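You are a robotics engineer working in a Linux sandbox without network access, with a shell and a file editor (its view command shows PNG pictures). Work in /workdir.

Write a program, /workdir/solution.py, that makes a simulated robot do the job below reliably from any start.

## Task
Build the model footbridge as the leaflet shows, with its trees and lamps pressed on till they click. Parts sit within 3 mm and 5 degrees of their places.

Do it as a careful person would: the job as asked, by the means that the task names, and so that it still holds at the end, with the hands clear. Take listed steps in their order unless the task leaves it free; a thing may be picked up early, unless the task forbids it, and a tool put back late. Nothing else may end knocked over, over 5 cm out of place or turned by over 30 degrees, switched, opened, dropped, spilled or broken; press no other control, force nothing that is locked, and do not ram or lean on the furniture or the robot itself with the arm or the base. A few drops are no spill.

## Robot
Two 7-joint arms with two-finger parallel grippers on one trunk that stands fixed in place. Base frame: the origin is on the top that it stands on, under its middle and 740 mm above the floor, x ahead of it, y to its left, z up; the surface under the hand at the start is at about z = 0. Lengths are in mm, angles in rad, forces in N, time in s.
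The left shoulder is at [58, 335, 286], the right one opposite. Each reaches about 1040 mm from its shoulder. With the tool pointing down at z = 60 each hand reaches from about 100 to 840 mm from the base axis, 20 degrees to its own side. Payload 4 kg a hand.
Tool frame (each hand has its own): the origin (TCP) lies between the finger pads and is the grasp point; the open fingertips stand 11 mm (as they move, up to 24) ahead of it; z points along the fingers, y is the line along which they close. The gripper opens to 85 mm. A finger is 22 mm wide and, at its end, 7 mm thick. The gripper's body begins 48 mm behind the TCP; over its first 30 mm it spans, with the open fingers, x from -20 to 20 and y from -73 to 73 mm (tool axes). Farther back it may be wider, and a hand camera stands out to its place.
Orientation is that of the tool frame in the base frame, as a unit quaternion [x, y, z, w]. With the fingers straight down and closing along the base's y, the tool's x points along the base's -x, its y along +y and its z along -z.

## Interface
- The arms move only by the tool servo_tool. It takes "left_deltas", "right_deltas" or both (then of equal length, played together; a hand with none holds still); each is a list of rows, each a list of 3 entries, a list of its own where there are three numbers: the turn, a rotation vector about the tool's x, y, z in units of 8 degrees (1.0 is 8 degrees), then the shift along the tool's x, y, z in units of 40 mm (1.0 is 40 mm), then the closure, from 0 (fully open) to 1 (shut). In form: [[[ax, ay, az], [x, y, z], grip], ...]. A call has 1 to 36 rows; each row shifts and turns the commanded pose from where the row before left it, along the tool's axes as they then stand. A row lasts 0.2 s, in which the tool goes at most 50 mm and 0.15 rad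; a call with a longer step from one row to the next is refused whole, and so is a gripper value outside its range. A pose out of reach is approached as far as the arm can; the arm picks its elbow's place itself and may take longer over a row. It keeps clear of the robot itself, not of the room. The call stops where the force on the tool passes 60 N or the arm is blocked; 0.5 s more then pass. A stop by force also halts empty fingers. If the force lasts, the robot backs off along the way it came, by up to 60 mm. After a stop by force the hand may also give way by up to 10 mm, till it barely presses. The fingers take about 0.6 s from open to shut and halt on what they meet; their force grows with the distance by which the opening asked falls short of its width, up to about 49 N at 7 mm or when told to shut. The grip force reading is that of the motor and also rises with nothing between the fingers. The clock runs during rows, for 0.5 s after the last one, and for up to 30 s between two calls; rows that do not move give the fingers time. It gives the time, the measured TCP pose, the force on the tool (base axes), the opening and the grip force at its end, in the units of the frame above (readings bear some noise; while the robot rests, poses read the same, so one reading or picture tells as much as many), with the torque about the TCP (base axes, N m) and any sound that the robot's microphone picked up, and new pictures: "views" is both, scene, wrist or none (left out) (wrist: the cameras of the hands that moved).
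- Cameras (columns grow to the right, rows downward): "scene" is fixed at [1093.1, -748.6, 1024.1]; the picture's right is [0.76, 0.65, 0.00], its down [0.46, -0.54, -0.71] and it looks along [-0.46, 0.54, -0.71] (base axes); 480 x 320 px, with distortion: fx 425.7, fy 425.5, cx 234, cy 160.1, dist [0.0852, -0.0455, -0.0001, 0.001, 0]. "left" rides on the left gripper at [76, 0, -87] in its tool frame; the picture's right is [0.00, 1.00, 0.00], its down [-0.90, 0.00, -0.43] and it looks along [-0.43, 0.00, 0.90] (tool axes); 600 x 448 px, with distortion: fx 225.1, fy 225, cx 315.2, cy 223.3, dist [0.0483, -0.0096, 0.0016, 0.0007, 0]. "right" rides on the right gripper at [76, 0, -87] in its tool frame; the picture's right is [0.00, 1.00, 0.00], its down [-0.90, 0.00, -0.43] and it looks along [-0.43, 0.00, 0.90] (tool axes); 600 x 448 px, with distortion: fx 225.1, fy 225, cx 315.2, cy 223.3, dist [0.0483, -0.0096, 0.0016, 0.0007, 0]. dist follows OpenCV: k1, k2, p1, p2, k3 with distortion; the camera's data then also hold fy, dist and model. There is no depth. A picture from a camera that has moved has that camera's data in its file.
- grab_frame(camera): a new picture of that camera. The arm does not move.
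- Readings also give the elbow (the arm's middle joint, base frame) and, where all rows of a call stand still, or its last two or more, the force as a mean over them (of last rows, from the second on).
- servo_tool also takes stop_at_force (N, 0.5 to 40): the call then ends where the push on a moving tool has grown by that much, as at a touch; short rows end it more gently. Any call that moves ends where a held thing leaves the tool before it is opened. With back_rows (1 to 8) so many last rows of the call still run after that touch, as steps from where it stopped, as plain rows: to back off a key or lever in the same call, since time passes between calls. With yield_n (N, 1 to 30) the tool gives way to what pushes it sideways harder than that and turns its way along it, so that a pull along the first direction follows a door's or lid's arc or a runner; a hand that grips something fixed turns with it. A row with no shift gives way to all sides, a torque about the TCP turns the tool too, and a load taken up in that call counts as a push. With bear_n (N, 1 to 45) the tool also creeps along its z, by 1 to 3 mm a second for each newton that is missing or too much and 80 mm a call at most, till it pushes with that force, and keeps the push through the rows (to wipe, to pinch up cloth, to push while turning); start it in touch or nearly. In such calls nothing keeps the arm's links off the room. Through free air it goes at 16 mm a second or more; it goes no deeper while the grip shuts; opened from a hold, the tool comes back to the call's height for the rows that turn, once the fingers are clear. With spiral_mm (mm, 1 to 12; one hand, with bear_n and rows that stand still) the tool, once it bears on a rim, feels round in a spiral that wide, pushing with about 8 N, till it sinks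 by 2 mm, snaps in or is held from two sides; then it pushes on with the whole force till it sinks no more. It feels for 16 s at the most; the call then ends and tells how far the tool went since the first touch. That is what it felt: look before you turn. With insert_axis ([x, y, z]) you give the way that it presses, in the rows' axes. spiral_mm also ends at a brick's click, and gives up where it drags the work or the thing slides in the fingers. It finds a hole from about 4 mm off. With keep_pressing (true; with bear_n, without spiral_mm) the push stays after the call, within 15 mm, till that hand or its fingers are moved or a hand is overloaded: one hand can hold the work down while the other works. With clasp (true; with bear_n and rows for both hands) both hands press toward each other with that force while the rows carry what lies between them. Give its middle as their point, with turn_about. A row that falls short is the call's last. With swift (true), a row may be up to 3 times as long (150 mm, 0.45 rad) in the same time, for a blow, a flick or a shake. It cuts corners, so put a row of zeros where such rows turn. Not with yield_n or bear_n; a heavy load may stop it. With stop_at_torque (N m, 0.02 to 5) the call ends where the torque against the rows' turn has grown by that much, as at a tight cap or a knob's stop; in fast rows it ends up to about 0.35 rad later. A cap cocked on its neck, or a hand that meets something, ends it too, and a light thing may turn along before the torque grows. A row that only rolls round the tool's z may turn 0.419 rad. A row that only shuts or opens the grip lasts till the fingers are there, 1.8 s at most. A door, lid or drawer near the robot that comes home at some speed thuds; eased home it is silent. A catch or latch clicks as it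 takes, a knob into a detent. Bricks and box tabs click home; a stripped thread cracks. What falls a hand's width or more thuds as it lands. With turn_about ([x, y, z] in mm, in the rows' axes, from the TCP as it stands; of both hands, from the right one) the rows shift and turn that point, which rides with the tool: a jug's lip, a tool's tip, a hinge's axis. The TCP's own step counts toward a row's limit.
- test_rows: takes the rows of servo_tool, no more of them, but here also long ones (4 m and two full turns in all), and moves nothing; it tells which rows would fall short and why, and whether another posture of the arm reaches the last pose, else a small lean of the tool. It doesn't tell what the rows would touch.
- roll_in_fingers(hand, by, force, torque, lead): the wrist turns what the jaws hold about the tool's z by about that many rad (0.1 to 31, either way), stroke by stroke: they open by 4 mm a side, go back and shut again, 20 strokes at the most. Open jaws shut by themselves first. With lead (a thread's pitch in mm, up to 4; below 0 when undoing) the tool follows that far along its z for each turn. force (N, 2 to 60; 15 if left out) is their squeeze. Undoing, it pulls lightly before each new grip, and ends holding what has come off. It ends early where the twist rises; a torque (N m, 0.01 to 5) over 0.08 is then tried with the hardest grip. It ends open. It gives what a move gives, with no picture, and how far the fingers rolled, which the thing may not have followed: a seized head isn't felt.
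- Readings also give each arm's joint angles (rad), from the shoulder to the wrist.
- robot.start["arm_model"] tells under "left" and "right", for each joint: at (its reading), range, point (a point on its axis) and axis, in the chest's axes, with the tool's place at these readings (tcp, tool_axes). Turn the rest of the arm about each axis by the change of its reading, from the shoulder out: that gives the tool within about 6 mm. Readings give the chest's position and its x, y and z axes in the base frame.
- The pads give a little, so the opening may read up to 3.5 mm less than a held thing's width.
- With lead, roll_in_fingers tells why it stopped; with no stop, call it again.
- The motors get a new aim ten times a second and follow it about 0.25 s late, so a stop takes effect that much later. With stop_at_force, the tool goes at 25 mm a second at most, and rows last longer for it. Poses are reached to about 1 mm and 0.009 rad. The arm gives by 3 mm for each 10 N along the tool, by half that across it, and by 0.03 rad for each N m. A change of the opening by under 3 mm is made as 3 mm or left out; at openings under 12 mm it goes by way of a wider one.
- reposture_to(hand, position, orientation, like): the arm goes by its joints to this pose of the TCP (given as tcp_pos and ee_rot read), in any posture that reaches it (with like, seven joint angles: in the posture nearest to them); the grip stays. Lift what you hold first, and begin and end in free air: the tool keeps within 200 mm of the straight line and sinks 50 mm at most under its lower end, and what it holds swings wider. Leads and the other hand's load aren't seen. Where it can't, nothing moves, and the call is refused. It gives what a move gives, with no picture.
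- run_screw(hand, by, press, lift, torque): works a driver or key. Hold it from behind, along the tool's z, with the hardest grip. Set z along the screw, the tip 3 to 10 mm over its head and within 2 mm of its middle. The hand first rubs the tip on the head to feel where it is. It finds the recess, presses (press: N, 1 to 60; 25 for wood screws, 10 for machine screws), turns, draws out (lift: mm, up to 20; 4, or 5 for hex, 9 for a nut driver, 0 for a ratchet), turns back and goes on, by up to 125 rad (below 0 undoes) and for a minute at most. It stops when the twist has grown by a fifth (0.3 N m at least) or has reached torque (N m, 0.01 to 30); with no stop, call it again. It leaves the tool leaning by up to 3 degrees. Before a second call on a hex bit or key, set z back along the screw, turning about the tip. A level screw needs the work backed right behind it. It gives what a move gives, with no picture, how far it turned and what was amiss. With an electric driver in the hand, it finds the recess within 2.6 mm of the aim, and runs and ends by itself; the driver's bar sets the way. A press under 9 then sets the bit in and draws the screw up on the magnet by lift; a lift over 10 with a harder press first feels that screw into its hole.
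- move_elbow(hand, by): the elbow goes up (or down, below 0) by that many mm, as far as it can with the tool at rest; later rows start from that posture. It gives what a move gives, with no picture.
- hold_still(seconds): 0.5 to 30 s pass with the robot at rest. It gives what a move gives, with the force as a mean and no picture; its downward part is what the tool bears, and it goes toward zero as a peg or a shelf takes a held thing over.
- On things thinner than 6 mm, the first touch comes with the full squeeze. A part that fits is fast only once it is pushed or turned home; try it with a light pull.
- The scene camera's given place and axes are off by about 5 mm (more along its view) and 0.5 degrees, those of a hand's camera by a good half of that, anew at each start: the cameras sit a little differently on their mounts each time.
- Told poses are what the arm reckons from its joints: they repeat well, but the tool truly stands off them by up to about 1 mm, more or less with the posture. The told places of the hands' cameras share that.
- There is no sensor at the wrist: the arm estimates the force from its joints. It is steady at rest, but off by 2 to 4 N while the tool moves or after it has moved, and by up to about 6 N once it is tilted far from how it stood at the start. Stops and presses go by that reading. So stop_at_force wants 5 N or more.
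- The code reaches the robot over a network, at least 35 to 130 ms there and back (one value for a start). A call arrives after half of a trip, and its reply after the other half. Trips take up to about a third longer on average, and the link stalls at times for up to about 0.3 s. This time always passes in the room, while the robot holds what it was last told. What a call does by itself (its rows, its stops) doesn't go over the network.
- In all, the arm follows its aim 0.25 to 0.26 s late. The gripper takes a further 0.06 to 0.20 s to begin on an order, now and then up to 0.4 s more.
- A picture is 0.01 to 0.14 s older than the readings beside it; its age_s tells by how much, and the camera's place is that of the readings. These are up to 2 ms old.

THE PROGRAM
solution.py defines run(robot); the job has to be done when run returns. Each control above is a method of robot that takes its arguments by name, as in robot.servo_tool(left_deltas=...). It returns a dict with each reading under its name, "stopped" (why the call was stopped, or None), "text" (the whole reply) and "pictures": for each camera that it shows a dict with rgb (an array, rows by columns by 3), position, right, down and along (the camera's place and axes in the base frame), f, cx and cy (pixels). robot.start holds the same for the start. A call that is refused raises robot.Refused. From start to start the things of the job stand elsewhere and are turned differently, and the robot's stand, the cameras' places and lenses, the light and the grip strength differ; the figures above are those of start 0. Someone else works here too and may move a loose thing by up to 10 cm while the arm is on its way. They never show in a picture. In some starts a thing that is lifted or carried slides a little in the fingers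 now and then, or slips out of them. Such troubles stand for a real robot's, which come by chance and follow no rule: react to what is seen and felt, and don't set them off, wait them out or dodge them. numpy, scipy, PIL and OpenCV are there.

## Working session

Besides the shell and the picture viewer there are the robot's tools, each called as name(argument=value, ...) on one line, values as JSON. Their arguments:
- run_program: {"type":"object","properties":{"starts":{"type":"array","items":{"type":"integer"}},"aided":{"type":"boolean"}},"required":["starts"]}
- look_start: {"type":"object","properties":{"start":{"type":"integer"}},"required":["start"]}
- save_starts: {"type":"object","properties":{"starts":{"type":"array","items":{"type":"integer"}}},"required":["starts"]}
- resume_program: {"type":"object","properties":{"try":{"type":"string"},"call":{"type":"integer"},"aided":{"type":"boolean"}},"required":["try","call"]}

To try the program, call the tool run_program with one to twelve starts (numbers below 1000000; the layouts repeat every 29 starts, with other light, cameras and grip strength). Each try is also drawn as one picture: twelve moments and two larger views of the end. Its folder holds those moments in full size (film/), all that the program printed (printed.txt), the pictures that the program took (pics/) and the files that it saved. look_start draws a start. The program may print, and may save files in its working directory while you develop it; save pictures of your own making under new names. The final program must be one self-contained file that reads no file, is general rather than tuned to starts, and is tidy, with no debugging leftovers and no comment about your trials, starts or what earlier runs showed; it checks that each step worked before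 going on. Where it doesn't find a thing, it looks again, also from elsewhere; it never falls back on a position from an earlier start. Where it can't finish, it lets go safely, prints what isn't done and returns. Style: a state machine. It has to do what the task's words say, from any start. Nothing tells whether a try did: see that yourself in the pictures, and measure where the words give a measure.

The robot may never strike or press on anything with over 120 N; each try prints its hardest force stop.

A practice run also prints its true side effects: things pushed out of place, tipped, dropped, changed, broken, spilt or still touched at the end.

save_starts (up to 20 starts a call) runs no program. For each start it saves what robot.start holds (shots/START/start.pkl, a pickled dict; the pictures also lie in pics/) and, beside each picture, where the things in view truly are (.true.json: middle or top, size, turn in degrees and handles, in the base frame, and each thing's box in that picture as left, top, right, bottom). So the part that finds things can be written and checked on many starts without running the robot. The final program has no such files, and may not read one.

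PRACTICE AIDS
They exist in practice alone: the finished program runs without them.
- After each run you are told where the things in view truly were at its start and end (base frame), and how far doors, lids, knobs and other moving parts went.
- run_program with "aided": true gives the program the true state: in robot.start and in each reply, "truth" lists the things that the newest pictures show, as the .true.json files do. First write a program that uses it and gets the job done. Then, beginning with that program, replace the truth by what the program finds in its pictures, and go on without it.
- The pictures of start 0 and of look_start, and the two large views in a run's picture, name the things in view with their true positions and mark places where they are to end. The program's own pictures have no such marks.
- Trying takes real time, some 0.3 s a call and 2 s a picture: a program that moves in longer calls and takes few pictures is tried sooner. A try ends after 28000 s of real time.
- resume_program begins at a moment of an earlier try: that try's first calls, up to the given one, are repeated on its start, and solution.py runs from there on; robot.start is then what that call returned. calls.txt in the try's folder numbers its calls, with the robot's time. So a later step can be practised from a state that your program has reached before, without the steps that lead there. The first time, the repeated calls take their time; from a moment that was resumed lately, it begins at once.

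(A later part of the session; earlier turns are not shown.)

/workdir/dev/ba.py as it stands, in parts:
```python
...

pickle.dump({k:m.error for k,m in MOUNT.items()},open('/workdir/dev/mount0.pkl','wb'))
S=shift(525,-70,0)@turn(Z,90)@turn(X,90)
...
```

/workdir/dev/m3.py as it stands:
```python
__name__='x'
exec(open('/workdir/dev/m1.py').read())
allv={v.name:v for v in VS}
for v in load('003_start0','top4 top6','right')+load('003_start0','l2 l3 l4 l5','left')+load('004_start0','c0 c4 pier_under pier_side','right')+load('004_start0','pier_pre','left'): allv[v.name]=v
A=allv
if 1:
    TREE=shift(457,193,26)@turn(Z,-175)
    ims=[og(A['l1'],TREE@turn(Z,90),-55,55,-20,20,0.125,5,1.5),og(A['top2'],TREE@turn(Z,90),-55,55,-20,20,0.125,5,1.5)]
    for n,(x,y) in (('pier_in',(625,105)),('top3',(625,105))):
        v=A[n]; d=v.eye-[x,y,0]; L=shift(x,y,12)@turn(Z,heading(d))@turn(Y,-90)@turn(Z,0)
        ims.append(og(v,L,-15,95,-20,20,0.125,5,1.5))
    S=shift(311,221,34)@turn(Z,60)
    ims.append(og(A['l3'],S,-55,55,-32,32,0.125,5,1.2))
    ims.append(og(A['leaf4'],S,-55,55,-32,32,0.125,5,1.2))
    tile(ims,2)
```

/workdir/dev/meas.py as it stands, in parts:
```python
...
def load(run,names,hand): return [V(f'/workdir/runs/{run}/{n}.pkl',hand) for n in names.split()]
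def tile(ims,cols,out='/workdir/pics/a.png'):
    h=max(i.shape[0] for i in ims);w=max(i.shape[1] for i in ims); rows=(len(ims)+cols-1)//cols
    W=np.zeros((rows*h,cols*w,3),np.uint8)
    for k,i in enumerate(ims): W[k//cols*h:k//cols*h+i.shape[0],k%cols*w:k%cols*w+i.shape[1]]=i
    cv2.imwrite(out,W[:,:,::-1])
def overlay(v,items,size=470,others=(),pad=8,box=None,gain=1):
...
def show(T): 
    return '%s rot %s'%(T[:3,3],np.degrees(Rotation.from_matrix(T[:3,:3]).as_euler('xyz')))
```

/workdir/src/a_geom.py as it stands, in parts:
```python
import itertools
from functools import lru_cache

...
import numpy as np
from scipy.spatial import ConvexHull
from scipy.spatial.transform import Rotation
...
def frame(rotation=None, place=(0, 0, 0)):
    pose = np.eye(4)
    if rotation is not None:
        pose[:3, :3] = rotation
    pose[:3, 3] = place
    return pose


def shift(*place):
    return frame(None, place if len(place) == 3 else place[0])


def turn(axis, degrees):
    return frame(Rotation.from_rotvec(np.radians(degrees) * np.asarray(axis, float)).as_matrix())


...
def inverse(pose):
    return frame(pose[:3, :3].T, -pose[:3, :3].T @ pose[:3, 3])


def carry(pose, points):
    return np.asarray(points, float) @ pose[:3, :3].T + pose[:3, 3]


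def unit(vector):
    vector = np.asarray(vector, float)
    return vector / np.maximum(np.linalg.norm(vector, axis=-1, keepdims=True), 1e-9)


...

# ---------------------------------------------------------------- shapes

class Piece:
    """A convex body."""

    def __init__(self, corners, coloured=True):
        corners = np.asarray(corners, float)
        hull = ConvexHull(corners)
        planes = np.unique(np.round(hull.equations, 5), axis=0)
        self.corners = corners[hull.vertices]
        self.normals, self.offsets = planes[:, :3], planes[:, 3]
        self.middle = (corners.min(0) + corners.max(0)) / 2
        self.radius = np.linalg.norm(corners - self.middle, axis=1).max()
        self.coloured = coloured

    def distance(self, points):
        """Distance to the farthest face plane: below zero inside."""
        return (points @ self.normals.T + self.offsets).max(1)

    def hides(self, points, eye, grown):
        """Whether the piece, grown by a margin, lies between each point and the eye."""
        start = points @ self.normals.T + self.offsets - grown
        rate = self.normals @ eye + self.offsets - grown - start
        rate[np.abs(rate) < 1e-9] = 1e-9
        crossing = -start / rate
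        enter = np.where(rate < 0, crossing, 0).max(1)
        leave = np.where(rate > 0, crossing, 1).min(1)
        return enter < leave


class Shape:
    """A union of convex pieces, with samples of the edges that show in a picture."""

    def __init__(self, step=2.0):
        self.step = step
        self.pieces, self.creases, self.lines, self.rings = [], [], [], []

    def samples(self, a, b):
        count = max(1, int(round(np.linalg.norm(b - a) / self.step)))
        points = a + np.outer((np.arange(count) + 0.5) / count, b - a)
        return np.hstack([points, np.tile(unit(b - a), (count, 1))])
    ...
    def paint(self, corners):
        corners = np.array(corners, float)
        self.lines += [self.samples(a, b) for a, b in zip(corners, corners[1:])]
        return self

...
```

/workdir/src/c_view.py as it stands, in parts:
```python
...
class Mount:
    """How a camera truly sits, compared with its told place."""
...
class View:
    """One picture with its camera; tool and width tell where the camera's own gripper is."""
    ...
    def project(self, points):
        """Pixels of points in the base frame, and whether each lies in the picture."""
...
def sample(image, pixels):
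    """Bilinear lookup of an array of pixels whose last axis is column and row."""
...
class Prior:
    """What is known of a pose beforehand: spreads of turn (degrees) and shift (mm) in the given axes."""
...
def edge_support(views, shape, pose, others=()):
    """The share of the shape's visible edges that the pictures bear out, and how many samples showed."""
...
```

View /workdir/pics/a.png

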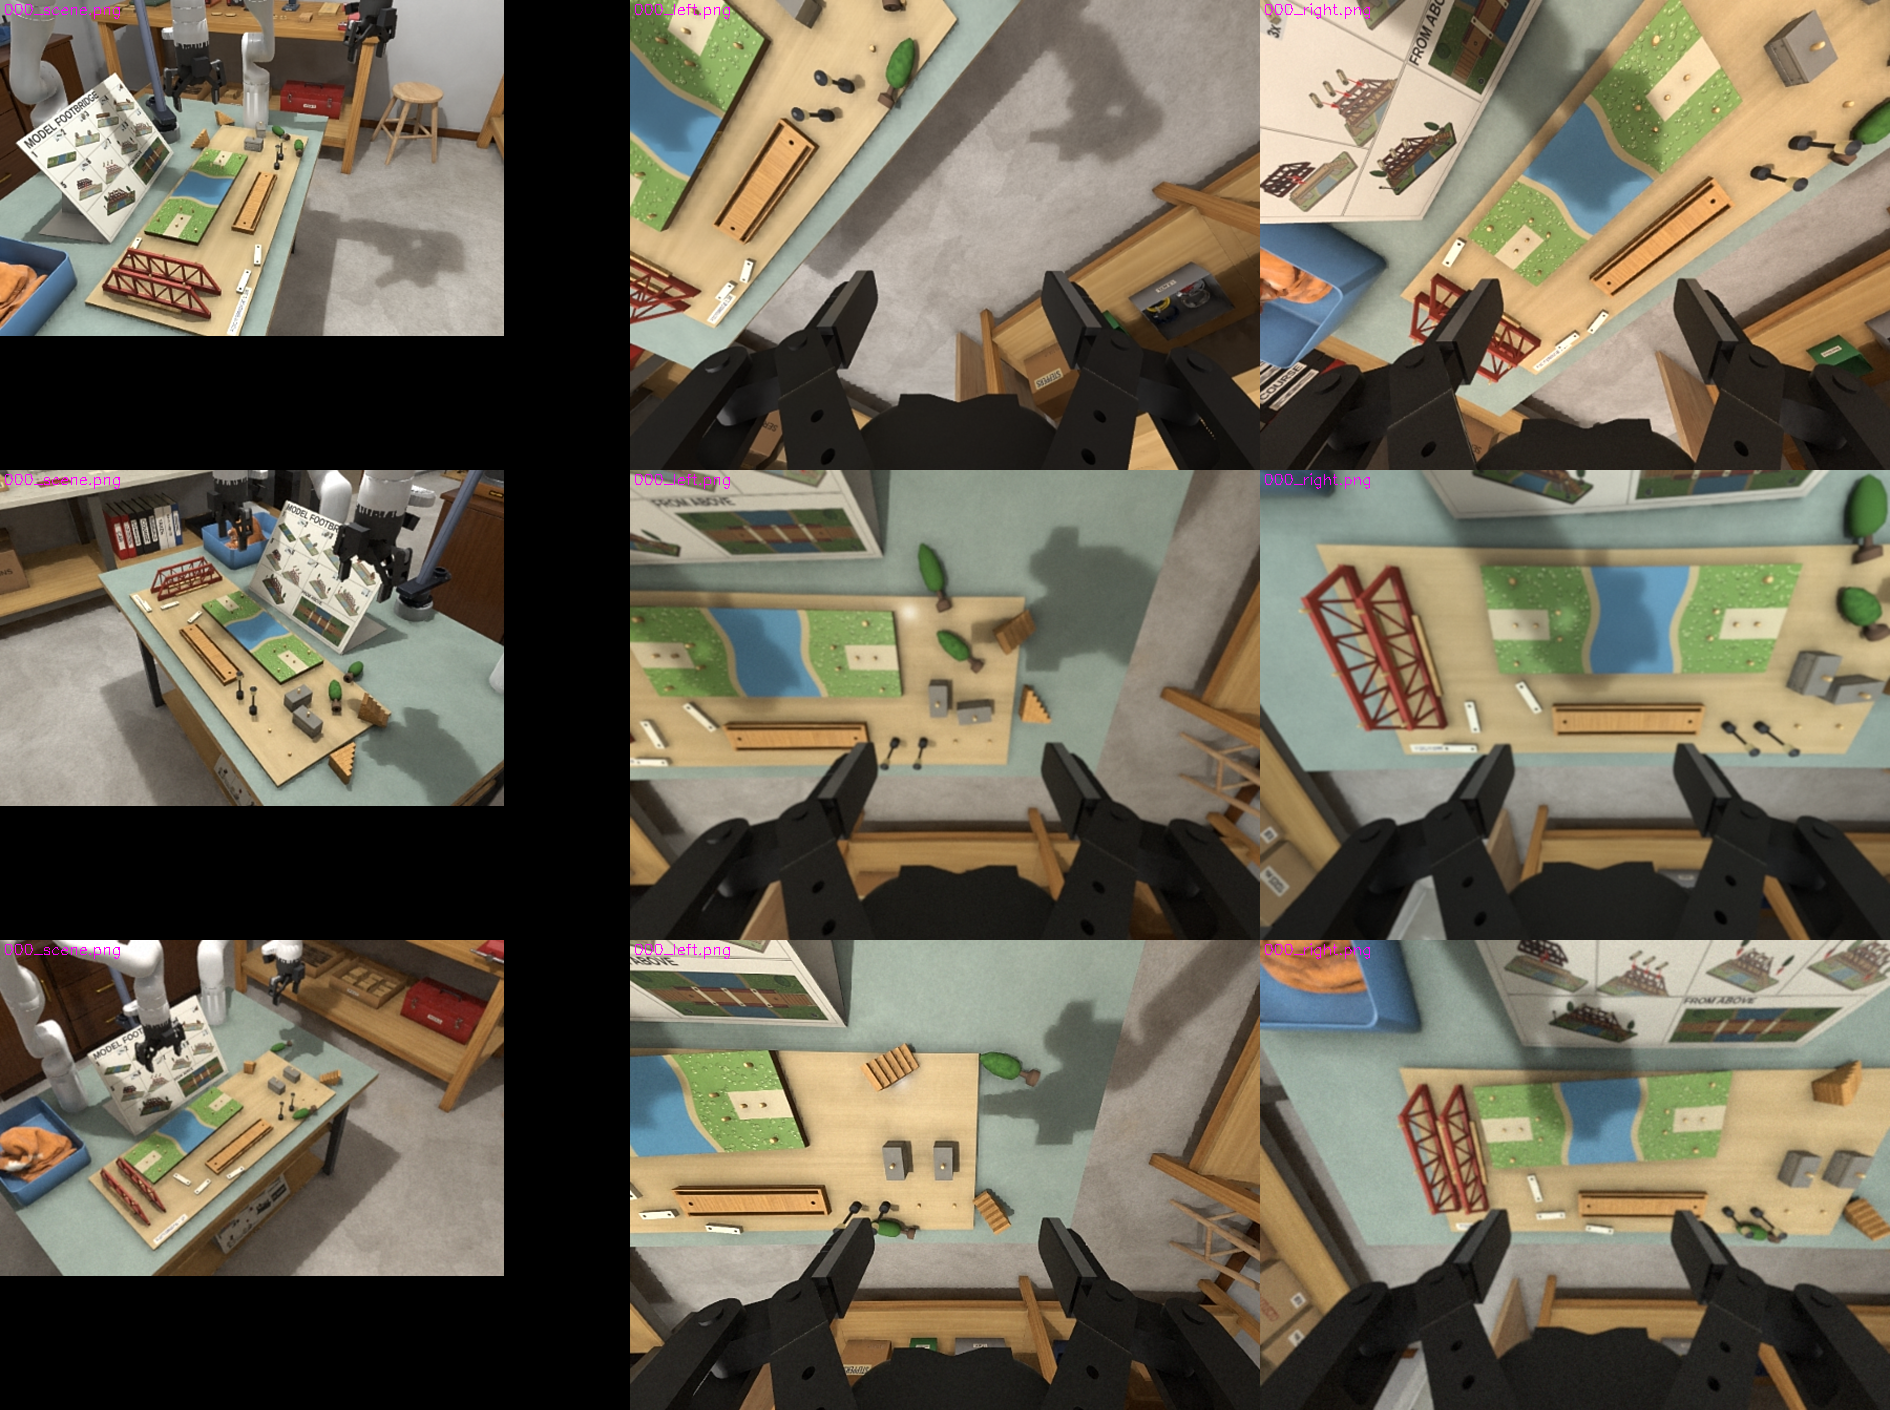

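```bash
cd /workdir && cat dev/m5.py && python3 - <<'E'
import json,glob
for s in sorted(int(p.split('/')[1]) for p in glob.glob('shots/*')):
    out={}
    for f in glob.glob(f'shots/{s}/pics/*.true.json'):
        for t in json.load(open(f))['things']:
            out.setdefault(t['name'],set()).add((tuple(t['centre']),t['yaw'],tuple(t['size'])))
    print(s,{k:v for k,v in out.items() if not any(w in k for w in 'stair tree pier beam truss baseboard deck'.split()) and 'lamp' not in k}, sorted(c[0] for c in out.get('model street lamp',[])))
E
```

```text
__name__='x'
exec(open('/workdir/dev/m3.py').read().split('if 1:')[0])
v=A['top1']; im=ortho(v,BASE@shift(0,0,12),-100,100,-70,70,0.25).astype(float)
b=im[...,2]-im[...,0]; g=im[...,1]-im[...,0]
ys=np.arange(70,-70,-.25); out=[]
for r in range(50,550,4):
    row=b[r]; i=np.where(row>15)[0]
    gl=np.where(g[r,:i[0]-12]>12)[0]; gr=np.where(g[r,i[-1]+12:]>12)[0]
    out.append([ys[r],-100+.25*i[0],-100+.25*i[-1],-100+.25*gl[-1],-100+.25*(gr[0]+i[-1]+12)])
out=np.array(out)
from scipy.optimize import least_squares
for k in range(1,5):
    best=min((least_squares(lambda p:p[0]+p[1]*np.sin(out[:,0]/p[2]+p[3])-out[:,k],[out[:,k].mean(),7,20,ph],loss='soft_l1',f_scale=.3) for ph in range(6)),key=lambda r:r.cost)
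    print(best.x,np.std(best.fun))
import json
ims=[]
for s in (1,9,25,11,17,24):
    d=pickle.load(open(f'/workdir/shots/{s}/start.pkl','rb')); w=View(d['pictures']['right'],Mount())
    t=[t for t in json.load(open(f'/workdir/shots/{s}/pics/000_scene.true.json'))['things'] if 'baseb' in t['name']][0]
    ims.append(ortho(w,shift(*t['centre'][:2],28)@turn(Z,t['yaw']),-220,220,-85,85,0.7))
tile(ims,3,'/workdir/pics/b.png')
BD=shift(525,-70,12)@turn(Z,90)
ims=[og(A['top5'],BD@shift(0,0,8),-420,-260,-170,170,0.5,20),og(A['l5'],BD,150,420,-170,170,0.5,20)]
w=load('003_start0','v0','right')[0]
LF=shift(242,-61,0)@turn(Z,89)@shift(0,-96.5,0)@turn(X,54)
ims.append(og(A['top5'],BD@shift(0,0,-12),-640,-260,140,480,0.55,20))
ims2=[og(load('003_start0','leaf0','right')[0],LF,-240,240,-20,350,0.6,20)]
d=pickle.load(open(f'/workdir/shots/0/start.pkl','rb')); w=View(d['pictures']['scene'],Mount())
ims2.append(og(w,BD@shift(0,0,100),-700,-200,100,520,0.68,20))
a=np.hstack([i[:610] for i in ims]); b=np.hstack([i[:610] for i in ims2]); tile([a,b],1)
0 {'bridge leaflet': {((242.0, -61.0, 133.0), 89.0, (420.0, 193.0, 265.0))}} [(625.0, 105.0, 54.0), (625.0, 160.0, 54.0)]
1 {'bridge leaflet': {((177.0, -40.0, 133.0), 91.0, (420.0, 193.0, 265.0))}} [(575.0, 55.0, 54.0), (575.0, 110.0, 54.0)]
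2 {'bridge project board': {((525.0, -70.0, 11.0), 90.0, (800.0, 320.0, 21.0))}} [(625.0, 105.0, 54.0), (625.0, 160.0, 54.0)]
3 {'bridge project board': {((525.0, -70.0, 11.0), 90.0, (800.0, 320.0, 21.0))}} [(625.0, 105.0, 54.0), (625.0, 160.0, 54.0)]
4 {'bridge project board': {((525.0, -70.0, 11.0), 90.0, (800.0, 320.0, 21.0))}} [(625.0, 105.0, 54.0), (625.0, 160.0, 54.0)]
5 {'bridge project board': {((516.0, -68.0, 11.0), 89.0, (800.0, 320.0, 21.0))}} [(618.0, 106.0, 54.0), (619.0, 161.0, 54.0)]
6 {'bridge project board': {((525.0, -70.0, 11.0), 90.0, (800.0, 320.0, 21.0))}} [(625.0, 105.0, 54.0), (625.0, 160.0, 54.0)]
7 {'bridge project board': {((525.0, -70.0, 11.0), 90.0, (800.0, 320.0, 21.0))}} [(625.0, 105.0, 54.0), (625.0, 160.0, 54.0)]
8 {'bridge project board': {((525.0, -120.0, 11.0), 90.0, (800.0, 320.0, 21.0))}} [(625.0, 55.0, 54.0), (625.0, 110.0, 54.0)]
9 {'bridge project board': {((525.0, -70.0, 11.0), 90.0, (800.0, 320.0, 21.0))}} [(625.0, 105.0, 54.0), (625.0, 160.0, 54.0)]
10 {'bridge project board': {((525.0, -70.0, 11.0), 90.0, (800.0, 320.0, 21.0))}} [(625.0, 105.0, 54.0), (625.0, 160.0, 54.0)]
11 {'bridge project board': {((421.0, 39.0, 11.0), 135.0, (800.0, 320.0, 21.0))}} [(329.0, 272.0, 54.0), (368.0, 233.0, 54.0)]
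12 {'bridge project board': {((525.0, -70.0, 11.0), 90.0, (800.0, 320.0, 21.0))}} [(625.0, 105.0, 54.0), (625.0, 160.0, 54.0)]
13 {'bridge project board': {((527.0, -68.0, 11.0), 90.0, (800.0, 320.0, 21.0))}} [(628.0, 106.0, 54.0), (628.0, 161.0, 54.0)]
15 {'bridge project board': {((525.0, -70.0, 11.0), 90.0, (800.0, 320.0, 21.0))}} [(625.0, 105.0, 54.0), (625.0, 160.0, 54.0)]
16 {'bridge leaflet': {((228.0, -48.0, 133.0), 95.0, (420.0, 193.0, 265.0))}} [(625.0, 105.0, 54.0), (625.0, 160.0, 54.0)]
17 {'bridge project board': {((529.0, -164.0, 11.0), 90.0, (800.0, 320.0, 21.0))}} [(629.0, 10.0, 54.0), (629.0, 65.0, 54.0)]
18 {'bridge project board': {((525.0, -70.0, 11.0), 90.0, (800.0, 320.0, 21.0))}} [(625.0, 105.0, 54.0), (625.0, 160.0, 54.0)]
19 {'bridge project board': {((475.0, -70.0, 11.0), 90.0, (800.0, 320.0, 21.0))}} [(575.0, 105.0, 54.0), (575.0, 160.0, 54.0)]
20 {'bridge project board': {((525.0, -70.0, 11.0), 90.0, (800.0, 320.0, 21.0))}} [(625.0, 105.0, 54.0), (625.0, 160.0, 54.0)]
22 {'bridge project board': {((525.0, -70.0, 11.0), 90.0, (800.0, 320.0, 21.0))}} [(625.0, 105.0, 54.0), (625.0, 160.0, 54.0)]
23 {'bridge project board': {((525.0, -70.0, 11.0), 90.0, (800.0, 320.0, 21.0))}} [(625.0, 105.0, 54.0), (625.0, 160.0, 54.0)]
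24 {'bridge project board': {((525.0, -120.0, 11.0), 90.0, (800.0, 320.0, 21.0))}} [(625.0, 55.0, 54.0), (625.0, 110.0, 54.0)]
25 {'bridge leaflet': {((237.0, -65.0, 133.0), 90.0, (420.0, 193.0, 265.0))}} [(625.0, 105.0, 54.0), (625.0, 160.0, 54.0)]
26 {'bridge project board': {((527.0, -64.0, 11.0), 91.0, (800.0, 320.0, 21.0))}} [(623.0, 168.0, 54.0), (624.0, 113.0, 54.0)]
27 {'bridge project board': {((525.0, -70.0, 11.0), 90.0, (800.0, 320.0, 21.0))}} [(625.0, 105.0, 54.0), (625.0, 160.0, 54.0)]
28 {'bridge leaflet': {((229.0, -26.0, 133.0), 92.0, (420.0, 193.0, 265.0))}} [(622.0, 105.0, 54.0), (623.0, 160.0, 54.0)]
43 {'bridge leaflet': {((243.0, -78.0, 133.0), 91.0, (420.0, 193.0, 265.0))}} [(619.0, 11.0, 54.0), (620.0, 66.0, 54.0)]
```

```bash
cd /workdir && cat > dev/c1.py <<'E'
exec(open('/workdir/dev/meas.py').read())
import json
def truths(s):
    out={}
    for f in glob.glob(f'/workdir/shots/{s}/pics/*.true.json'):
        for t in json.load(open(f))['things']: out[(t['name'],tuple(t['centre']))]=t
    return list(out.values())
STARTS=sorted(int(p.split('/')[-1]) for p in glob.glob('/workdir/shots/*'))
def feat(c):
    c=np.log(c+8.0); return np.stack([c[...,0]-c[...,1],c[...,2]-c[...,1],c.mean(-1)],-1)
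if __name__=='__main__':
  rng=np.random.default_rng(0)
  for s in STARTS:
    d=pickle.load(open(f'/workdir/shots/{s}/start.pkl','rb')); T=truths(s)
    b=[t for t in T if 'baseb' in t['name']][0]; B=shift(*b['centre'][:2],28)@turn(Z,b['yaw'])
    tr=[t for t in T if 'truss' in t['name']]; c=np.mean([t['centre'] for t in tr],0); yaw=(tr[0]['yaw']-90)%180
    BD=shift(c[0],c[1],12)@turn(Z,yaw)@shift(337.5,-20,0)
    line='%2d'%s
    for cam in ('right','left','scene'):
        v=View(d['pictures'][cam],Mount())
        def col(T,x0,x1,y0,y1):
            p,ok=v.project(carry(T,np.c_[rng.uniform(x0,x1,400),rng.uniform(y0,y1,400),np.zeros(400)]))
            return np.median(feat(sample(v.rgb.astype(np.float32),p[ok])),0) if ok.sum()>30 else np.full(3,np.nan)
        bd=col(BD,-250,380,-40,150) if cam=='left' else col(BD,-280,300,-55,-5)
        line+=' | %s bd %s'%(cam[0],bd)
        if cam=='right': line+=' water %s grass %s table %s'%(col(B,-40,40,-60,60)-bd,col(B,80,115,-60,60)-bd,col(BD@shift(0,0,-12),-250,250,165,185)-bd)
    print(line)
E
python3 dev/c1.py
```

```text
 0 | r bd [ 0.13 -0.32  5.17] water [-0.48  0.45 -0.44] grass [-0.31 -0.23 -0.2 ] table [-0.21  0.21 -0.24] | l bd [ 0.06 -0.3   5.12] | s bd [ 0.18 -0.35  5.16]
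 1 | r bd [ 0.15 -0.31  5.06] water [-0.45  0.44 -0.1 ] grass [-0.32 -0.22 -0.53] table [-0.21  0.21 -0.18] | l bd [ 0.06 -0.3   5.04] | s bd [ 0.14 -0.29  5.08]
 2 | r bd [ 0.14 -0.34  4.99] water [-0.48  0.45 -0.02] grass [-0.33 -0.24 -0.11] table [-0.21  0.22 -0.04] | l bd [ 0.05 -0.3   5.12] | s bd [ 0.2  -0.36  5.04]
 3 | r bd [ 0.12 -0.26  5.12] water [-0.47  0.44 -0.13] grass [-0.32 -0.23 -0.23] table [-0.21  0.21 -0.24] | l bd [ 0.04 -0.27  5.07] | s bd [ 0.12 -0.29  5.18]
 4 | r bd [ 0.23 -0.34  5.17] water [-0.49  0.47 -0.47] grass [-0.33 -0.26 -0.22] table [-0.33  0.02 -0.29] | l bd [ 0.09 -0.28  5.06] | s bd [ 0.17 -0.31  5.11]
 5 | r bd [ 0.2  -0.33  5.17] water [-0.48  0.46 -0.42] grass [-0.32 -0.24 -0.2 ] table [-0.21  0.2  -0.11] | l bd [ 0.13 -0.29  5.11] | s bd [ 0.14 -0.3   5.  ]
 6 | r bd [ 0.16 -0.3   5.17] water [-0.49  0.46 -0.51] grass [-0.32 -0.23 -0.2 ] table [-0.21  0.21 -0.2 ] | l bd [ 0.15 -0.34  5.11] | s bd [ 0.15 -0.3   5.17]
 7 | r bd [ 0.12 -0.32  5.  ] water [-0.49  0.46 -0.48] grass [-0.32 -0.23 -0.28] table [-0.21  0.22 -0.11] | l bd [ 0.13 -0.31  4.95] | s bd [ 0.26 -0.39  5.06]
 8 | r bd [ 0.11 -0.27  5.1 ] water [-0.48  0.45 -0.41] grass [-0.32 -0.22 -0.16] table [-0.21  0.21 -0.09] | l bd [ 0.01 -0.24  5.05] | s bd [ 0.15 -0.29  4.99]
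 9 | r bd [ 0.14 -0.27  5.01] water [-0.49  0.45 -0.47] grass [-0.31 -0.21 -0.2 ] table [-0.21  0.21 -0.11] | l bd [ 0.08 -0.28  5.14] | s bd [ 0.11 -0.26  5.19]
10 | r bd [ 0.15 -0.32  5.14] water [-0.48  0.45 -0.13] grass [-0.33 -0.26 -0.22] table [-0.21  0.21 -0.15] | l bd [ 0.06 -0.24  5.21] | s bd [ 0.21 -0.34  5.16]
11 | r bd [ 0.19 -0.32  5.17] water [-0.48  0.45 -0.51] grass [-0.33 -0.24 -0.61] table [-0.21  0.21 -0.18] | l bd [ 0.08 -0.29  5.02] | s bd [ 0.13 -0.29  5.18]
12 | r bd [ 0.13 -0.32  5.11] water [-0.49  0.46 -0.48] grass [-0.32 -0.23 -0.17] table [-0.21  0.21 -0.23] | l bd [ 0.07 -0.31  5.18] | s bd [ 0.13 -0.29  5.11]
13 | r bd [ 0.18 -0.34  5.15] water [-0.47  0.45 -0.12] grass [-0.32 -0.25 -0.19] table [-0.21  0.21 -0.16] | l bd [ 0.02 -0.26  5.02] | s bd [ 0.12 -0.29  5.18]
15 | r bd [ 0.12 -0.31  5.06] water [-0.48  0.46 -0.49] grass [-0.32 -0.22 -0.17] table [-0.21  0.21 -0.21] | l bd [ 0.07 -0.28  5.04] | s bd [ 0.17 -0.33  5.12]
16 | r bd [ 0.11 -0.27  5.07] water [-0.47  0.44 -0.06] grass [-0.32 -0.24 -0.16] table [-0.21  0.21 -0.21] | l bd [ 0.06 -0.3   4.98] | s bd [ 0.17 -0.33  5.  ]
17 | r bd [ 0.1  -0.28  5.07] water [-0.48  0.46 -0.38] grass [-0.33 -0.24 -0.15] table [-0.21  0.21 -0.06] | l bd [ 0.05 -0.31  4.91] | s bd [ 0.13 -0.29  5.1 ]
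18 | r bd [ 0.14 -0.31  5.02] water [-0.49  0.46 -0.5 ] grass [-0.32 -0.23 -0.2 ] table [-0.21  0.22 -0.1 ] | l bd [ 0.06 -0.34  4.99] | s bd [ 0.17 -0.36  5.08]
19 | r bd [ 0.14 -0.29  5.14] water [-0.49  0.45 -0.49] grass [-0.31 -0.22 -0.15] table [-0.21  0.2  -0.16] | l bd [ 0.07 -0.28  5.06] | s bd [ 0.08 -0.25  5.16]
20 | r bd [ 0.11 -0.27  5.  ] water [-0.48  0.45 -0.34] grass [-0.32 -0.23 -0.16] table [-0.21  0.21 -0.13] | l bd [ 0.13 -0.28  5.06] | s bd [ 0.14 -0.31  5.1 ]
22 | r bd [ 0.13 -0.29  5.12] water [-0.49  0.46 -0.5 ] grass [-0.32 -0.23 -0.2 ] table [-0.21  0.21 -0.22] | l bd [ 0.11 -0.28  5.13] | s bd [ 0.12 -0.3   5.06]
23 | r bd [ 0.13 -0.28  5.22] water [-0.47  0.44 -0.12] grass [-0.32 -0.23 -0.17] table [-0.21  0.21 -0.18] | l bd [ 0.13 -0.34  4.99] | s bd [ 0.16 -0.34  5.08]
24 | r bd [ 0.1  -0.28  5.16] water [-0.43  0.44  0.03] grass [-0.3  -0.24 -0.45] table [-0.18  0.21 -0.01] | l bd [ 0.12 -0.28  4.99] | s bd [ 0.14 -0.31  5.08]
25 | r bd [ 0.13 -0.29  5.1 ] water [-0.48  0.45 -0.43] grass [-0.32 -0.21 -0.24] table [-0.21  0.21 -0.27] | l bd [ 0.13 -0.29  5.19] | s bd [ 0.15 -0.31  5.1 ]
26 | r bd [ 0.14 -0.31  5.11] water [-0.49  0.46 -0.35] grass [-0.32 -0.23 -0.09] table [-0.21  0.22 -0.09] | l bd [ 0.08 -0.29  4.95] | s bd [ 0.14 -0.3   4.95]
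27 | r bd [ 0.14 -0.3   5.19] water [-0.47  0.44 -0.37] grass [-0.31 -0.23 -0.17] table [-0.21  0.21 -0.11] | l bd [-0.01 -0.28  5.23] | s bd [ 0.12 -0.28  5.18]
28 | r bd [ 0.16 -0.34  5.25] water [-0.45  0.44 -0.09] grass [-0.31 -0.22 -0.17] table [-0.2   0.21 -0.16] | l bd [ 0.05 -0.32  5.16] | s bd [ 0.16 -0.3   5.16]
43 | r bd [ 0.14 -0.3   5.11] water [-0.46  0.45 -0.28] grass [-0.32 -0.22 -0.23] table [-0.21  0.21 -0.39] | l bd [ 0.09 -0.3   4.9 ] | s bd [ 0.16 -0.31  5.14]
```

```bash
cd /workdir && cp -r src dev/src_old && python3 - <<'E'
s=open('src/a_geom.py').read()
i=s.index('# ---------------------------------------------------------------- shapes')
s=s[:i]+'''# ---------------------------------------------------------------- shapes

class Piece:
    """A convex body of one paint."""

    def __init__(self, corners, paint=None):
        corners = np.asarray(corners, float)
        hull = ConvexHull(corners)
        planes = np.unique(np.round(hull.equations, 5), axis=0)
        self.corners = corners[hull.vertices]
        self.normals, self.offsets = planes[:, :3], planes[:, 3]
        self.facets = np.hstack([corners[hull.simplices].reshape(-1, 9), hull.equations[:, :3]])
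        self.middle = (corners.min(0) + corners.max(0)) / 2
        self.radius = np.linalg.norm(corners - self.middle, axis=1).max()
        self.paint = paint

    def distance(self, points):
        """Distance to the farthest face plane: below zero inside."""
        return (points @ self.normals.T + self.offsets).max(1)

    def hides(self, points, eye, grown):
        """Whether the piece, grown by a margin, lies between each point and the eye."""
        start = points @ self.normals.T + self.offsets - grown
        rate = self.normals @ eye + self.offsets - grown - start
        rate[np.abs(rate) < 1e-9] = 1e-9
        crossing = -start / rate
        enter = np.where(rate < 0, crossing, 0).max(1)
        leave = np.where(rate > 0, crossing, 1).min(1)
        return enter < leave


class Shape:
    """A union of convex pieces, with samples of the edges and faces that show in a picture."""

    def __init__(self, paint=None, step=2.0):
        self.paint, self.step = paint, step
        self.pieces, self.creases, self.lines, self.rings = [], [], [], []

    def painted(self, paint):
        """Sets the paint of the pieces that are added from here on."""
        self.paint = paint
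        return self

    def samples(self, a, b):
        count = max(1, int(round(np.linalg.norm(b - a) / self.step)))
        points = a + np.outer((np.arange(count) + 0.5) / count, b - a)
        return np.hstack([points, np.tile(unit(b - a), (count, 1))])

    def solid(self, corners):
        self.pieces.append(Piece(corners, self.paint))
        return self

    def prism(self, outline, y0, y1, edges=True):
        """A convex outline in x and z, drawn out along y."""
        near = np.array([[x, y0, z] for x, z in outline], float)
        far = near + (y1 - y0) * Y
        for i in range(len(near) if edges else 0):
            self.creases += [self.samples(near[i - 1], near[i]), self.samples(far[i - 1], far[i]),
                             self.samples(near[i], far[i])]
        return self.solid(np.vstack([near, far]))

    def box(self, x0, x1, y0, y1, z0, z1, edges=True):
        return self.prism([(x0, z0), (x1, z0), (x1, z1), (x0, z1)], y0, y1, edges)

    def bar(self, a, b, breadth, thickness):
        """A strut between two points in x and z."""
        a, b = np.array(a, float), np.array(b, float)
        side = unit([a[1] - b[1], b[0] - a[0]]) * breadth / 2
        return self.prism([a - side, b - side, b + side, a + side], -thickness / 2, thickness / 2)

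    def lathe(self, profile, x=0.0, y=0.0, rims=(), sides=12):
        """A convex body of revolution about an upright axis; the profile lists (radius, z)."""
        for (r0, z0), (r1, z1) in zip(profile, profile[1:]):
            count = max(1, int(round(np.hypot(r1 - r0, z1 - z0) / min(self.step, 1.5))))
            outward, upward = unit([z1 - z0, r0 - r1])
            for t in (np.arange(count) + 0.5) / count:
                self.rings.append([x, y, z0 + t * (z1 - z0), r0 + t * (r1 - r0), outward, upward])
        for i in rims:
            self.circle(x, y, profile[i][1], profile[i][0])
        angles = np.arange(sides) * 2 * np.pi / sides
        return self.solid([[x + r * np.cos(a), y + r * np.sin(a), z] for r, z in profile for a in angles])

    def peg(self, x, y, z, radius, height):
        return self.lathe([(radius, z), (radius, z + height - 2), (radius - 1, z + height)], x, y, (2,), 6)

    def circle(self, x, y, z, radius):
        count = max(12, int(2 * np.pi * radius / min(self.step, 1.2)))
        angles = np.arange(count) * 2 * np.pi / count
        cos, sin, zero = np.cos(angles), np.sin(angles), np.zeros(count)
        self.lines.append(np.stack([x + radius * cos, y + radius * sin, z + zero, -sin, cos, zero], 1))
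        return self

    def line(self, corners):
        corners = np.array(corners, float)
        self.lines += [self.samples(a, b) for a, b in zip(corners, corners[1:])]
        return self

    def rectangle(self, x0, x1, y0, y1, z):
        return self.line([(x0, y0, z), (x1, y0, z), (x1, y1, z), (x0, y1, z), (x0, y0, z)])

    def finish(self):
        """Drops the seams between pieces and gathers the samples."""
        edges = list(self.lines)
        if self.creases:
            creases = np.vstack(self.creases)
            points, along = creases[:, :3], creases[:, 3:]
            first = unit(np.cross(along, [0.31, 0.57, 0.76]))
            second = np.cross(along, first)
            filled = sum(self.distance(points + 0.1 * (np.cos(a) * first + np.sin(a) * second)) < 0
                         for a in np.arange(16) * np.pi / 8 + 0.05)
            edges.append(creases[(filled < 7) | ((filled > 9) & (filled < 14))])
        edges = np.vstack(edges) if edges else np.zeros((0, 6))
        self.edges = edges[self.distance(edges[:, :3]) > -0.1]
        self.rings = np.array(self.rings).reshape(-1, 6)
        self.corners = np.vstack([piece.corners for piece in self.pieces])
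        self.normals = np.vstack([piece.normals for piece in self.pieces])
        self.offsets = np.concatenate([piece.offsets for piece in self.pieces])
        self.first_corners = np.cumsum([0] + [len(piece.corners) for piece in self.pieces[:-1]])
        self.first_planes = np.cumsum([0] + [len(piece.offsets) for piece in self.pieces[:-1]])
        self.middle = (self.corners.min(0) + self.corners.max(0)) / 2
        self.radius = np.linalg.norm(self.corners - self.middle, axis=1).max()
        return self

    @cached_property
    def skin(self):
        """Evenly spread points of the painted surface, with their normals and paints."""
        painted = [piece for piece in self.pieces if piece.paint]
        facets = np.vstack([piece.facets for piece in painted])
        paints = np.concatenate([[piece.paint] * len(piece.facets) for piece in painted])
        a, b, c, normals = np.split(facets, 4, 1)
        areas = np.linalg.norm(np.cross(b - a, c - a), axis=1)
        random = np.random.default_rng(0)
        chosen = random.choice(len(areas), 8000, p=areas / areas.sum())
        low, high = np.sort(random.random((2, len(chosen), 1)), 0)
        points = a[chosen] * low + b[chosen] * (high - low) + c[chosen] * (1 - high)
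        outside = self.distance(points + 0.2 * normals[chosen]) > 0.1
        points, chosen = points[outside], chosen[outside]
        marks = np.hstack([points, 0.15 * self.radius * normals[chosen]])
        kept, nearest = [], np.full(len(points), np.inf)
        for _ in range(160):
            kept.append(nearest.argmax())
            nearest = np.minimum(nearest, np.linalg.norm(marks - marks[kept[-1]], axis=1))
        cells = cKDTree(marks[kept]).query(marks)[1]
        middles = [np.mean(marks[cells == i], 0) for i in range(len(kept))]
        kept = cKDTree(marks).query(middles)[1]
        shares = np.bincount(cells) / len(cells)
        return points[kept], normals[chosen[kept]] * shares[:, None], paints[chosen[kept]]

    def distance(self, points):
        return np.maximum.reduceat(points @ self.normals.T + self.offsets, self.first_planes, 1).min(1)

    def parted_from(self, other, pose):
        """For each pair of pieces, how far a face of this shape parts them; pose is the other's in this frame."""
        heights = self.normals @ carry(pose, other.corners).T + self.offsets[:, None]
        return np.maximum.reduceat(np.minimum.reduceat(heights, other.first_corners, 1), self.first_planes, 0)

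    def hides(self, points, eye, grown):
        hidden = np.zeros(len(points), bool)
        rays = unit(points - eye)
        for piece in self.pieces:
            to_piece = piece.middle - eye
            near = ~hidden & (to_piece @ to_piece - (rays @ to_piece) ** 2 < (piece.radius + 2 * abs(grown)) ** 2)
            if near.any():
                hidden[near] = piece.hides(points[near], eye, grown)
        return hidden

    def outline(self, eye):
        """Points and directions of the edges and round flanks that are seen from the eye."""
        found = [self.edges]
        if len(self.rings):
            x, y, z, radius, outward, upward = self.rings.T
            cosine = (radius * outward - upward * (eye[2] - z)) / (outward * np.hypot(eye[0] - x, eye[1] - y) + 1e-9)
            for sign in (-1, 1):
                angle = np.arctan2(eye[1] - y, eye[0] - x) + sign * np.arccos(np.clip(cosine, -1, 1))
                cos, sin = np.cos(angle), np.sin(angle)
                points = np.stack([x + radius * cos, y + radius * sin, z], 1)
                normals = np.stack([outward * cos, outward * sin, upward], 1)
                found.append(np.hstack([points, unit(np.cross(normals, points - eye))])[np.abs(cosine) < 0.98])
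        found = np.vstack(found)
        found = found[~self.hides(found[:, :3], eye, -0.06)]
        return found[:, :3], found[:, 3:]


def gap(shape, pose, others, most=30.0):
    """A lower bound on the distance from a placed shape to other placed shapes, up to a limit."""
    middle, back = carry(pose, shape.middle), inverse(pose)
    for other, other_pose in others:
        if np.linalg.norm(carry(other_pose, other.middle) - middle) < shape.radius + other.radius + most:
            between = back @ other_pose
            parted = shape.parted_from(other, between)
            if parted.min() < most:
                most = min(most, np.maximum(parted, other.parted_from(shape, inverse(between)).T).min())
    return most
'''
s=s.replace('from functools import lru_cache','from functools import cached_property, lru_cache').replace('import ConvexHull','import ConvexHull, cKDTree')
open('src/a_geom.py','w').write(s)
E
cat > src/b_kit.py <<'E'


# ---------------------------------------------------------------- the hand

def fingertip(width):
    """How far the fingertips stand ahead of the TCP at an opening."""
    return -33 + np.sqrt(57.5 ** 2 - (width / 2 - 5.7) ** 2)


@lru_cache(maxsize=None)
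def gripper_shape(width, whole=False):
    """The fingers and the palm in the tool frame; whole adds the camera and the wrist."""
    shape = Shape()
    half, tip = width / 2, fingertip(width)
    knuckle = 68 - 0.11 * (85 - width), -87 + 0.39 * (85 - width)
    links = [(11, [(half, tip), (half + 7.5, tip), (half + 7.5, tip - 38), (half, tip - 38)]),
             (8, [(half + 7, tip - 3), (half + 13, tip - 20), (half + 15, tip - 48), (half + 2, tip - 48)]),
             (19.5, [(half + 2, tip - 39), (half + 13, tip - 39), (half + 15, tip - 46), (half + 1, tip - 46),
                     (6, -78), (20, -84)]),
             (14, [(half + 8, tip - 42), (half + 31, tip - 46), (half + 33, tip - 54), (half + 8, tip - 54)]),
             (14, [(half + 19, tip - 48), (half + 32, tip - 48), knuckle, (knuckle[0], knuckle[1] - 8), (25, -90)])]
    for (reach, outline), sign in itertools.product(links, (-1, 1)):
        shape.solid([[x, sign * y, z] for x in (-reach, reach) for y, z in outline])
    shape.lathe([(38, -92), (38, -78), (30, -58)])
    if whole:
        shape.lathe([(50, -360), (50, -140), (42, -92)]).box(40, 102, -24, 24, -128, -72, edges=False)
    return shape.finish()


# ---------------------------------------------------------------- the kit

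TABLE_TOP, BOARD_TOP, GROUND = 0.0, 12.0, 28.0
SLOT_DEPTH = 9.0


def table_shape():
    return Shape().box(-1500, 1500, -1500, 1500, -50, 0, edges=False).finish()


def board_shape():
    shape = Shape("board", 6.0).box(-400, 400, -160, 160, -12, 0, edges=False).rectangle(-400, 400, -160, 160, 0)
    shape.painted(None)
    for x in (-365, -310):
        shape.box(x - 9, x + 9, -45, 85, 0, 9, edges=False)
    for x in (175, 230, 290, 360):
        shape.lathe([(4, 0), (4, 10)], x, -100, sides=6)
    return shape.finish()


def leaflet_shape():
    side = [(-96.5, 0), (96.5, 0), (-96.5, 265)]
    shape = Shape(None, 6.0).prism(side, -210, 210, edges=False)
    shape.line([(96.5, -210, 0), (96.5, 210, 0), (-96.5, 210, 265), (-96.5, -210, 265), (96.5, -210, 0)])
    return shape.painted("white").prism(side[1:] + [(-1, 132.5)], -210, 210, edges=False).finish()


def baseboard_shape():
    """The baseboard with its pegs and its print; its top is at z = 0."""
    shape = Shape(None, 3.0).box(-200, 200, -70, 70, -14, 0, edges=False).rectangle(-200, 200, -70, 70, 0)
    shape.painted("water").box(-54, 54, -70, 70, -1, 0, edges=False)
    across = np.linspace(-66, 66, 45)
    for end, period, phase in ((-1, 20, 0.64), (1, 20.5, 4.92)):
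        for bank in (55.9, 69):
            shape.line([(end * bank + 7.2 * np.sin(y / period + phase), y, 0) for y in across])
        shape.line([(end * x, y, 0) for x, y in ((200, -20), (120, -20), (120, 20), (200, 20))]).painted("grass")
        for x0, x1, y0, y1 in ((70, 120, -70, 70), (120, 200, -70, -20), (120, 200, 20, 70)):
            shape.box(end * x0, end * x1, y0, y1, -1, 0, edges=False)
        shape.painted(None)
        for x, y, radius, height in ((105, -17, 3, 10), (105, 17, 3, 10), (137, 0, 3, 8), (165, 0, 3, 8),
                                     (160, 53, 4, 10), (170, -53, 3, 10)):
            shape.peg(end * x, y, 0, radius, height)
    return shape.finish()


def pier_shape():
    shape = Shape("stone", 1.5).box(-15, 15, -29, 29, 31.5, 36).box(-14, 14, -28, 28, 11, 31.5)
    shape.box(-15, 15, -29, 29, 0, 11).circle(0, 17, 0, 3.6).circle(0, -17, 0, 3.6)
    return shape.painted(None).peg(0, 0, 36, 3, 12).finish()


def deck_shape():
    shape = Shape("wood").box(-125, 125, -29, 29, 0, 15)
    for side in (-1, 1):
        shape.circle(105 * side, 0, 15, 3.6).circle(105 * side, 0, 0, 3.6)
        shape.rectangle(-119.4, 119.4, 18.2 * side, 26.4 * side, 15)
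    return shape.finish()


def stair_shape():
    shape = Shape("wood", 1.5)
    for i in range(6):
        shape.box(10 * i - 30, 30, -17, 17, 8.5 * i, 8.5 * i + 8.5)
    return shape.circle(20, 0, 0, 3.5).circle(-8, 0, 0, 3.5).finish()


def truss_shape():
    shape = Shape("red").box(-118, 118, -3, 3, 0, 16).box(-83, 83, -3, 3, 66, 76)
    for x in (-76, -38, 0, 38, 76):
        shape.bar((x, 16), (x, 66), 4, 6)
    for end in (-1, 1):
        shape.bar((112 * end, 14), (79 * end, 70), 6, 6)
        shape.bar((76 * end, 68), (38 * end, 14), 3, 5).bar((38 * end, 68), (0, 14), 3, 5)
    shape.painted(None)
    for x in (-67.5, 0, 67.5):
        shape.peg(x, 0, 76, 2, 9)
    return shape.finish()


def beam_shape():
    shape = Shape("white", 1.0).box(-7, 7, -29, 29, 0, 9)
    for y, z in itertools.product((-22.3, 22.3), (0, 9)):
        shape.circle(0, y, z, 2.6)
    return shape.finish()


def tree_shape():
    shape = Shape("clay", 1.0).lathe([(11, 0), (11, 11), (4.1, 16)], rims=(0, 1)).lathe([(4, 16), (4, 27.5)], sides=6)
    crown = [(5, 27.3), (12.3, 33), (14.7, 41), (15.2, 51), (15.1, 62), (13, 72), (9.4, 81), (3, 90)]
    return shape.painted("leaf").lathe(crown).finish()


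def lamp_shape():
    shape = Shape("black", 1.0).lathe([(9, 0), (9, 15.8), (3, 22)], rims=(0, 1))
    shape.lathe([(2.6, 22), (2.6, 64.3)], sides=6).lathe([(8, 78), (2, 84)], rims=(0,))
    return shape.painted("glass").lathe([(5, 64.3), (7.4, 78)]).finish()
E
cat > dev/c2.py <<'E'
__name__='x'
exec(open('/workdir/dev/c1.py').read())
for k,e in pickle.load(open('/workdir/dev/mount0.pkl','rb')).items(): MOUNT[k].error=e
t=time.time(); S={k:globals()[k+'_shape']() for k in 'board leaflet baseboard pier deck stair truss beam tree lamp'.split()}; print(time.time()-t)
t=time.time(); [s.skin for s in S.values()]; print(time.time()-t)
VS=load('003_start0','leaf3 leaf4 top0 top1 top2 top3 top4 top5 top6 v0','right')+load('004_start0','c1 c3 c2 c4','right')+load('003_start0','l0 l1 l2 l3 l4 l5','left')
W=[('board',shift(525,-70,12)@turn(Z,90)),('leaflet',shift(242,-61,0)@turn(Z,-1)),('baseboard',shift(455,-70,28)@turn(Z,90)),('deck',shift(610,-70,12)@turn(Z,90)),
('pier',shift(519,297,12)@turn(Z,95)),('pier',shift(506,213,12)@turn(Z,-174)),('stair',shift(311,221,17)@turn(Z,60)@turn(X,-90)@shift(0,0,-25.5)),('truss',shift(505,-380,12)),('truss',shift(505,-435,12)),
('beam',shift(405,-334,12)@turn(Z,140)),('beam',shift(531,-298,12)@turn(Z,94)),('tree',shift(457,193,26)@turn(Z,-85)@turn(Y,90)@shift(0,0,-45)),('lamp',shift(625,105,12)),('lamp',shift(625,160,12))]
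for i,(k,T) in enumerate(W):
    oth=[(S[a],b) for j,(a,b) in enumerate(W) if j!=i and a not in('board','baseboard')]
    W[i]=(k,fit(VS,S[k],T,Prior(T,2,2),others=oth)); print(k,show(W[i][1]),edge_support(VS,S[k],W[i][1],oth))
A={v.name:v for v in VS}
g=lambda k:[(S[a],b) for a,b in W if a==k]
tile([overlay(A['top0'],g('truss')[:1],600,gain=1.3),overlay(A['top5'],g('truss'),600),overlay(A['c1'],g('truss'),600),overlay(A['leaf3'],g('leaflet'),600),overlay(A['v0'],g('baseboard')+g('leaflet')+g('board'),600),overlay(A['l5'],g('board'),600)],3)
E
python3 dev/c2.py
```

```text
Traceback (most recent call last):
  File "/workdir/dev/c2.py", line 4, in <module>
    t=time.time(); S={k:globals()[k+'_shape']() for k in 'board leaflet baseboard pier deck stair truss beam tree lamp'.split()}; print(time.time()-t)
                        ~~~~~~~~~~~~~~~~~~~~~^^
  File "<string>", line 47, in board_shape
  File "<string>", line 190, in finish
  File "<string>", line 227, in distance
AttributeError: 'Shape' object has no attribute 'normals'
```

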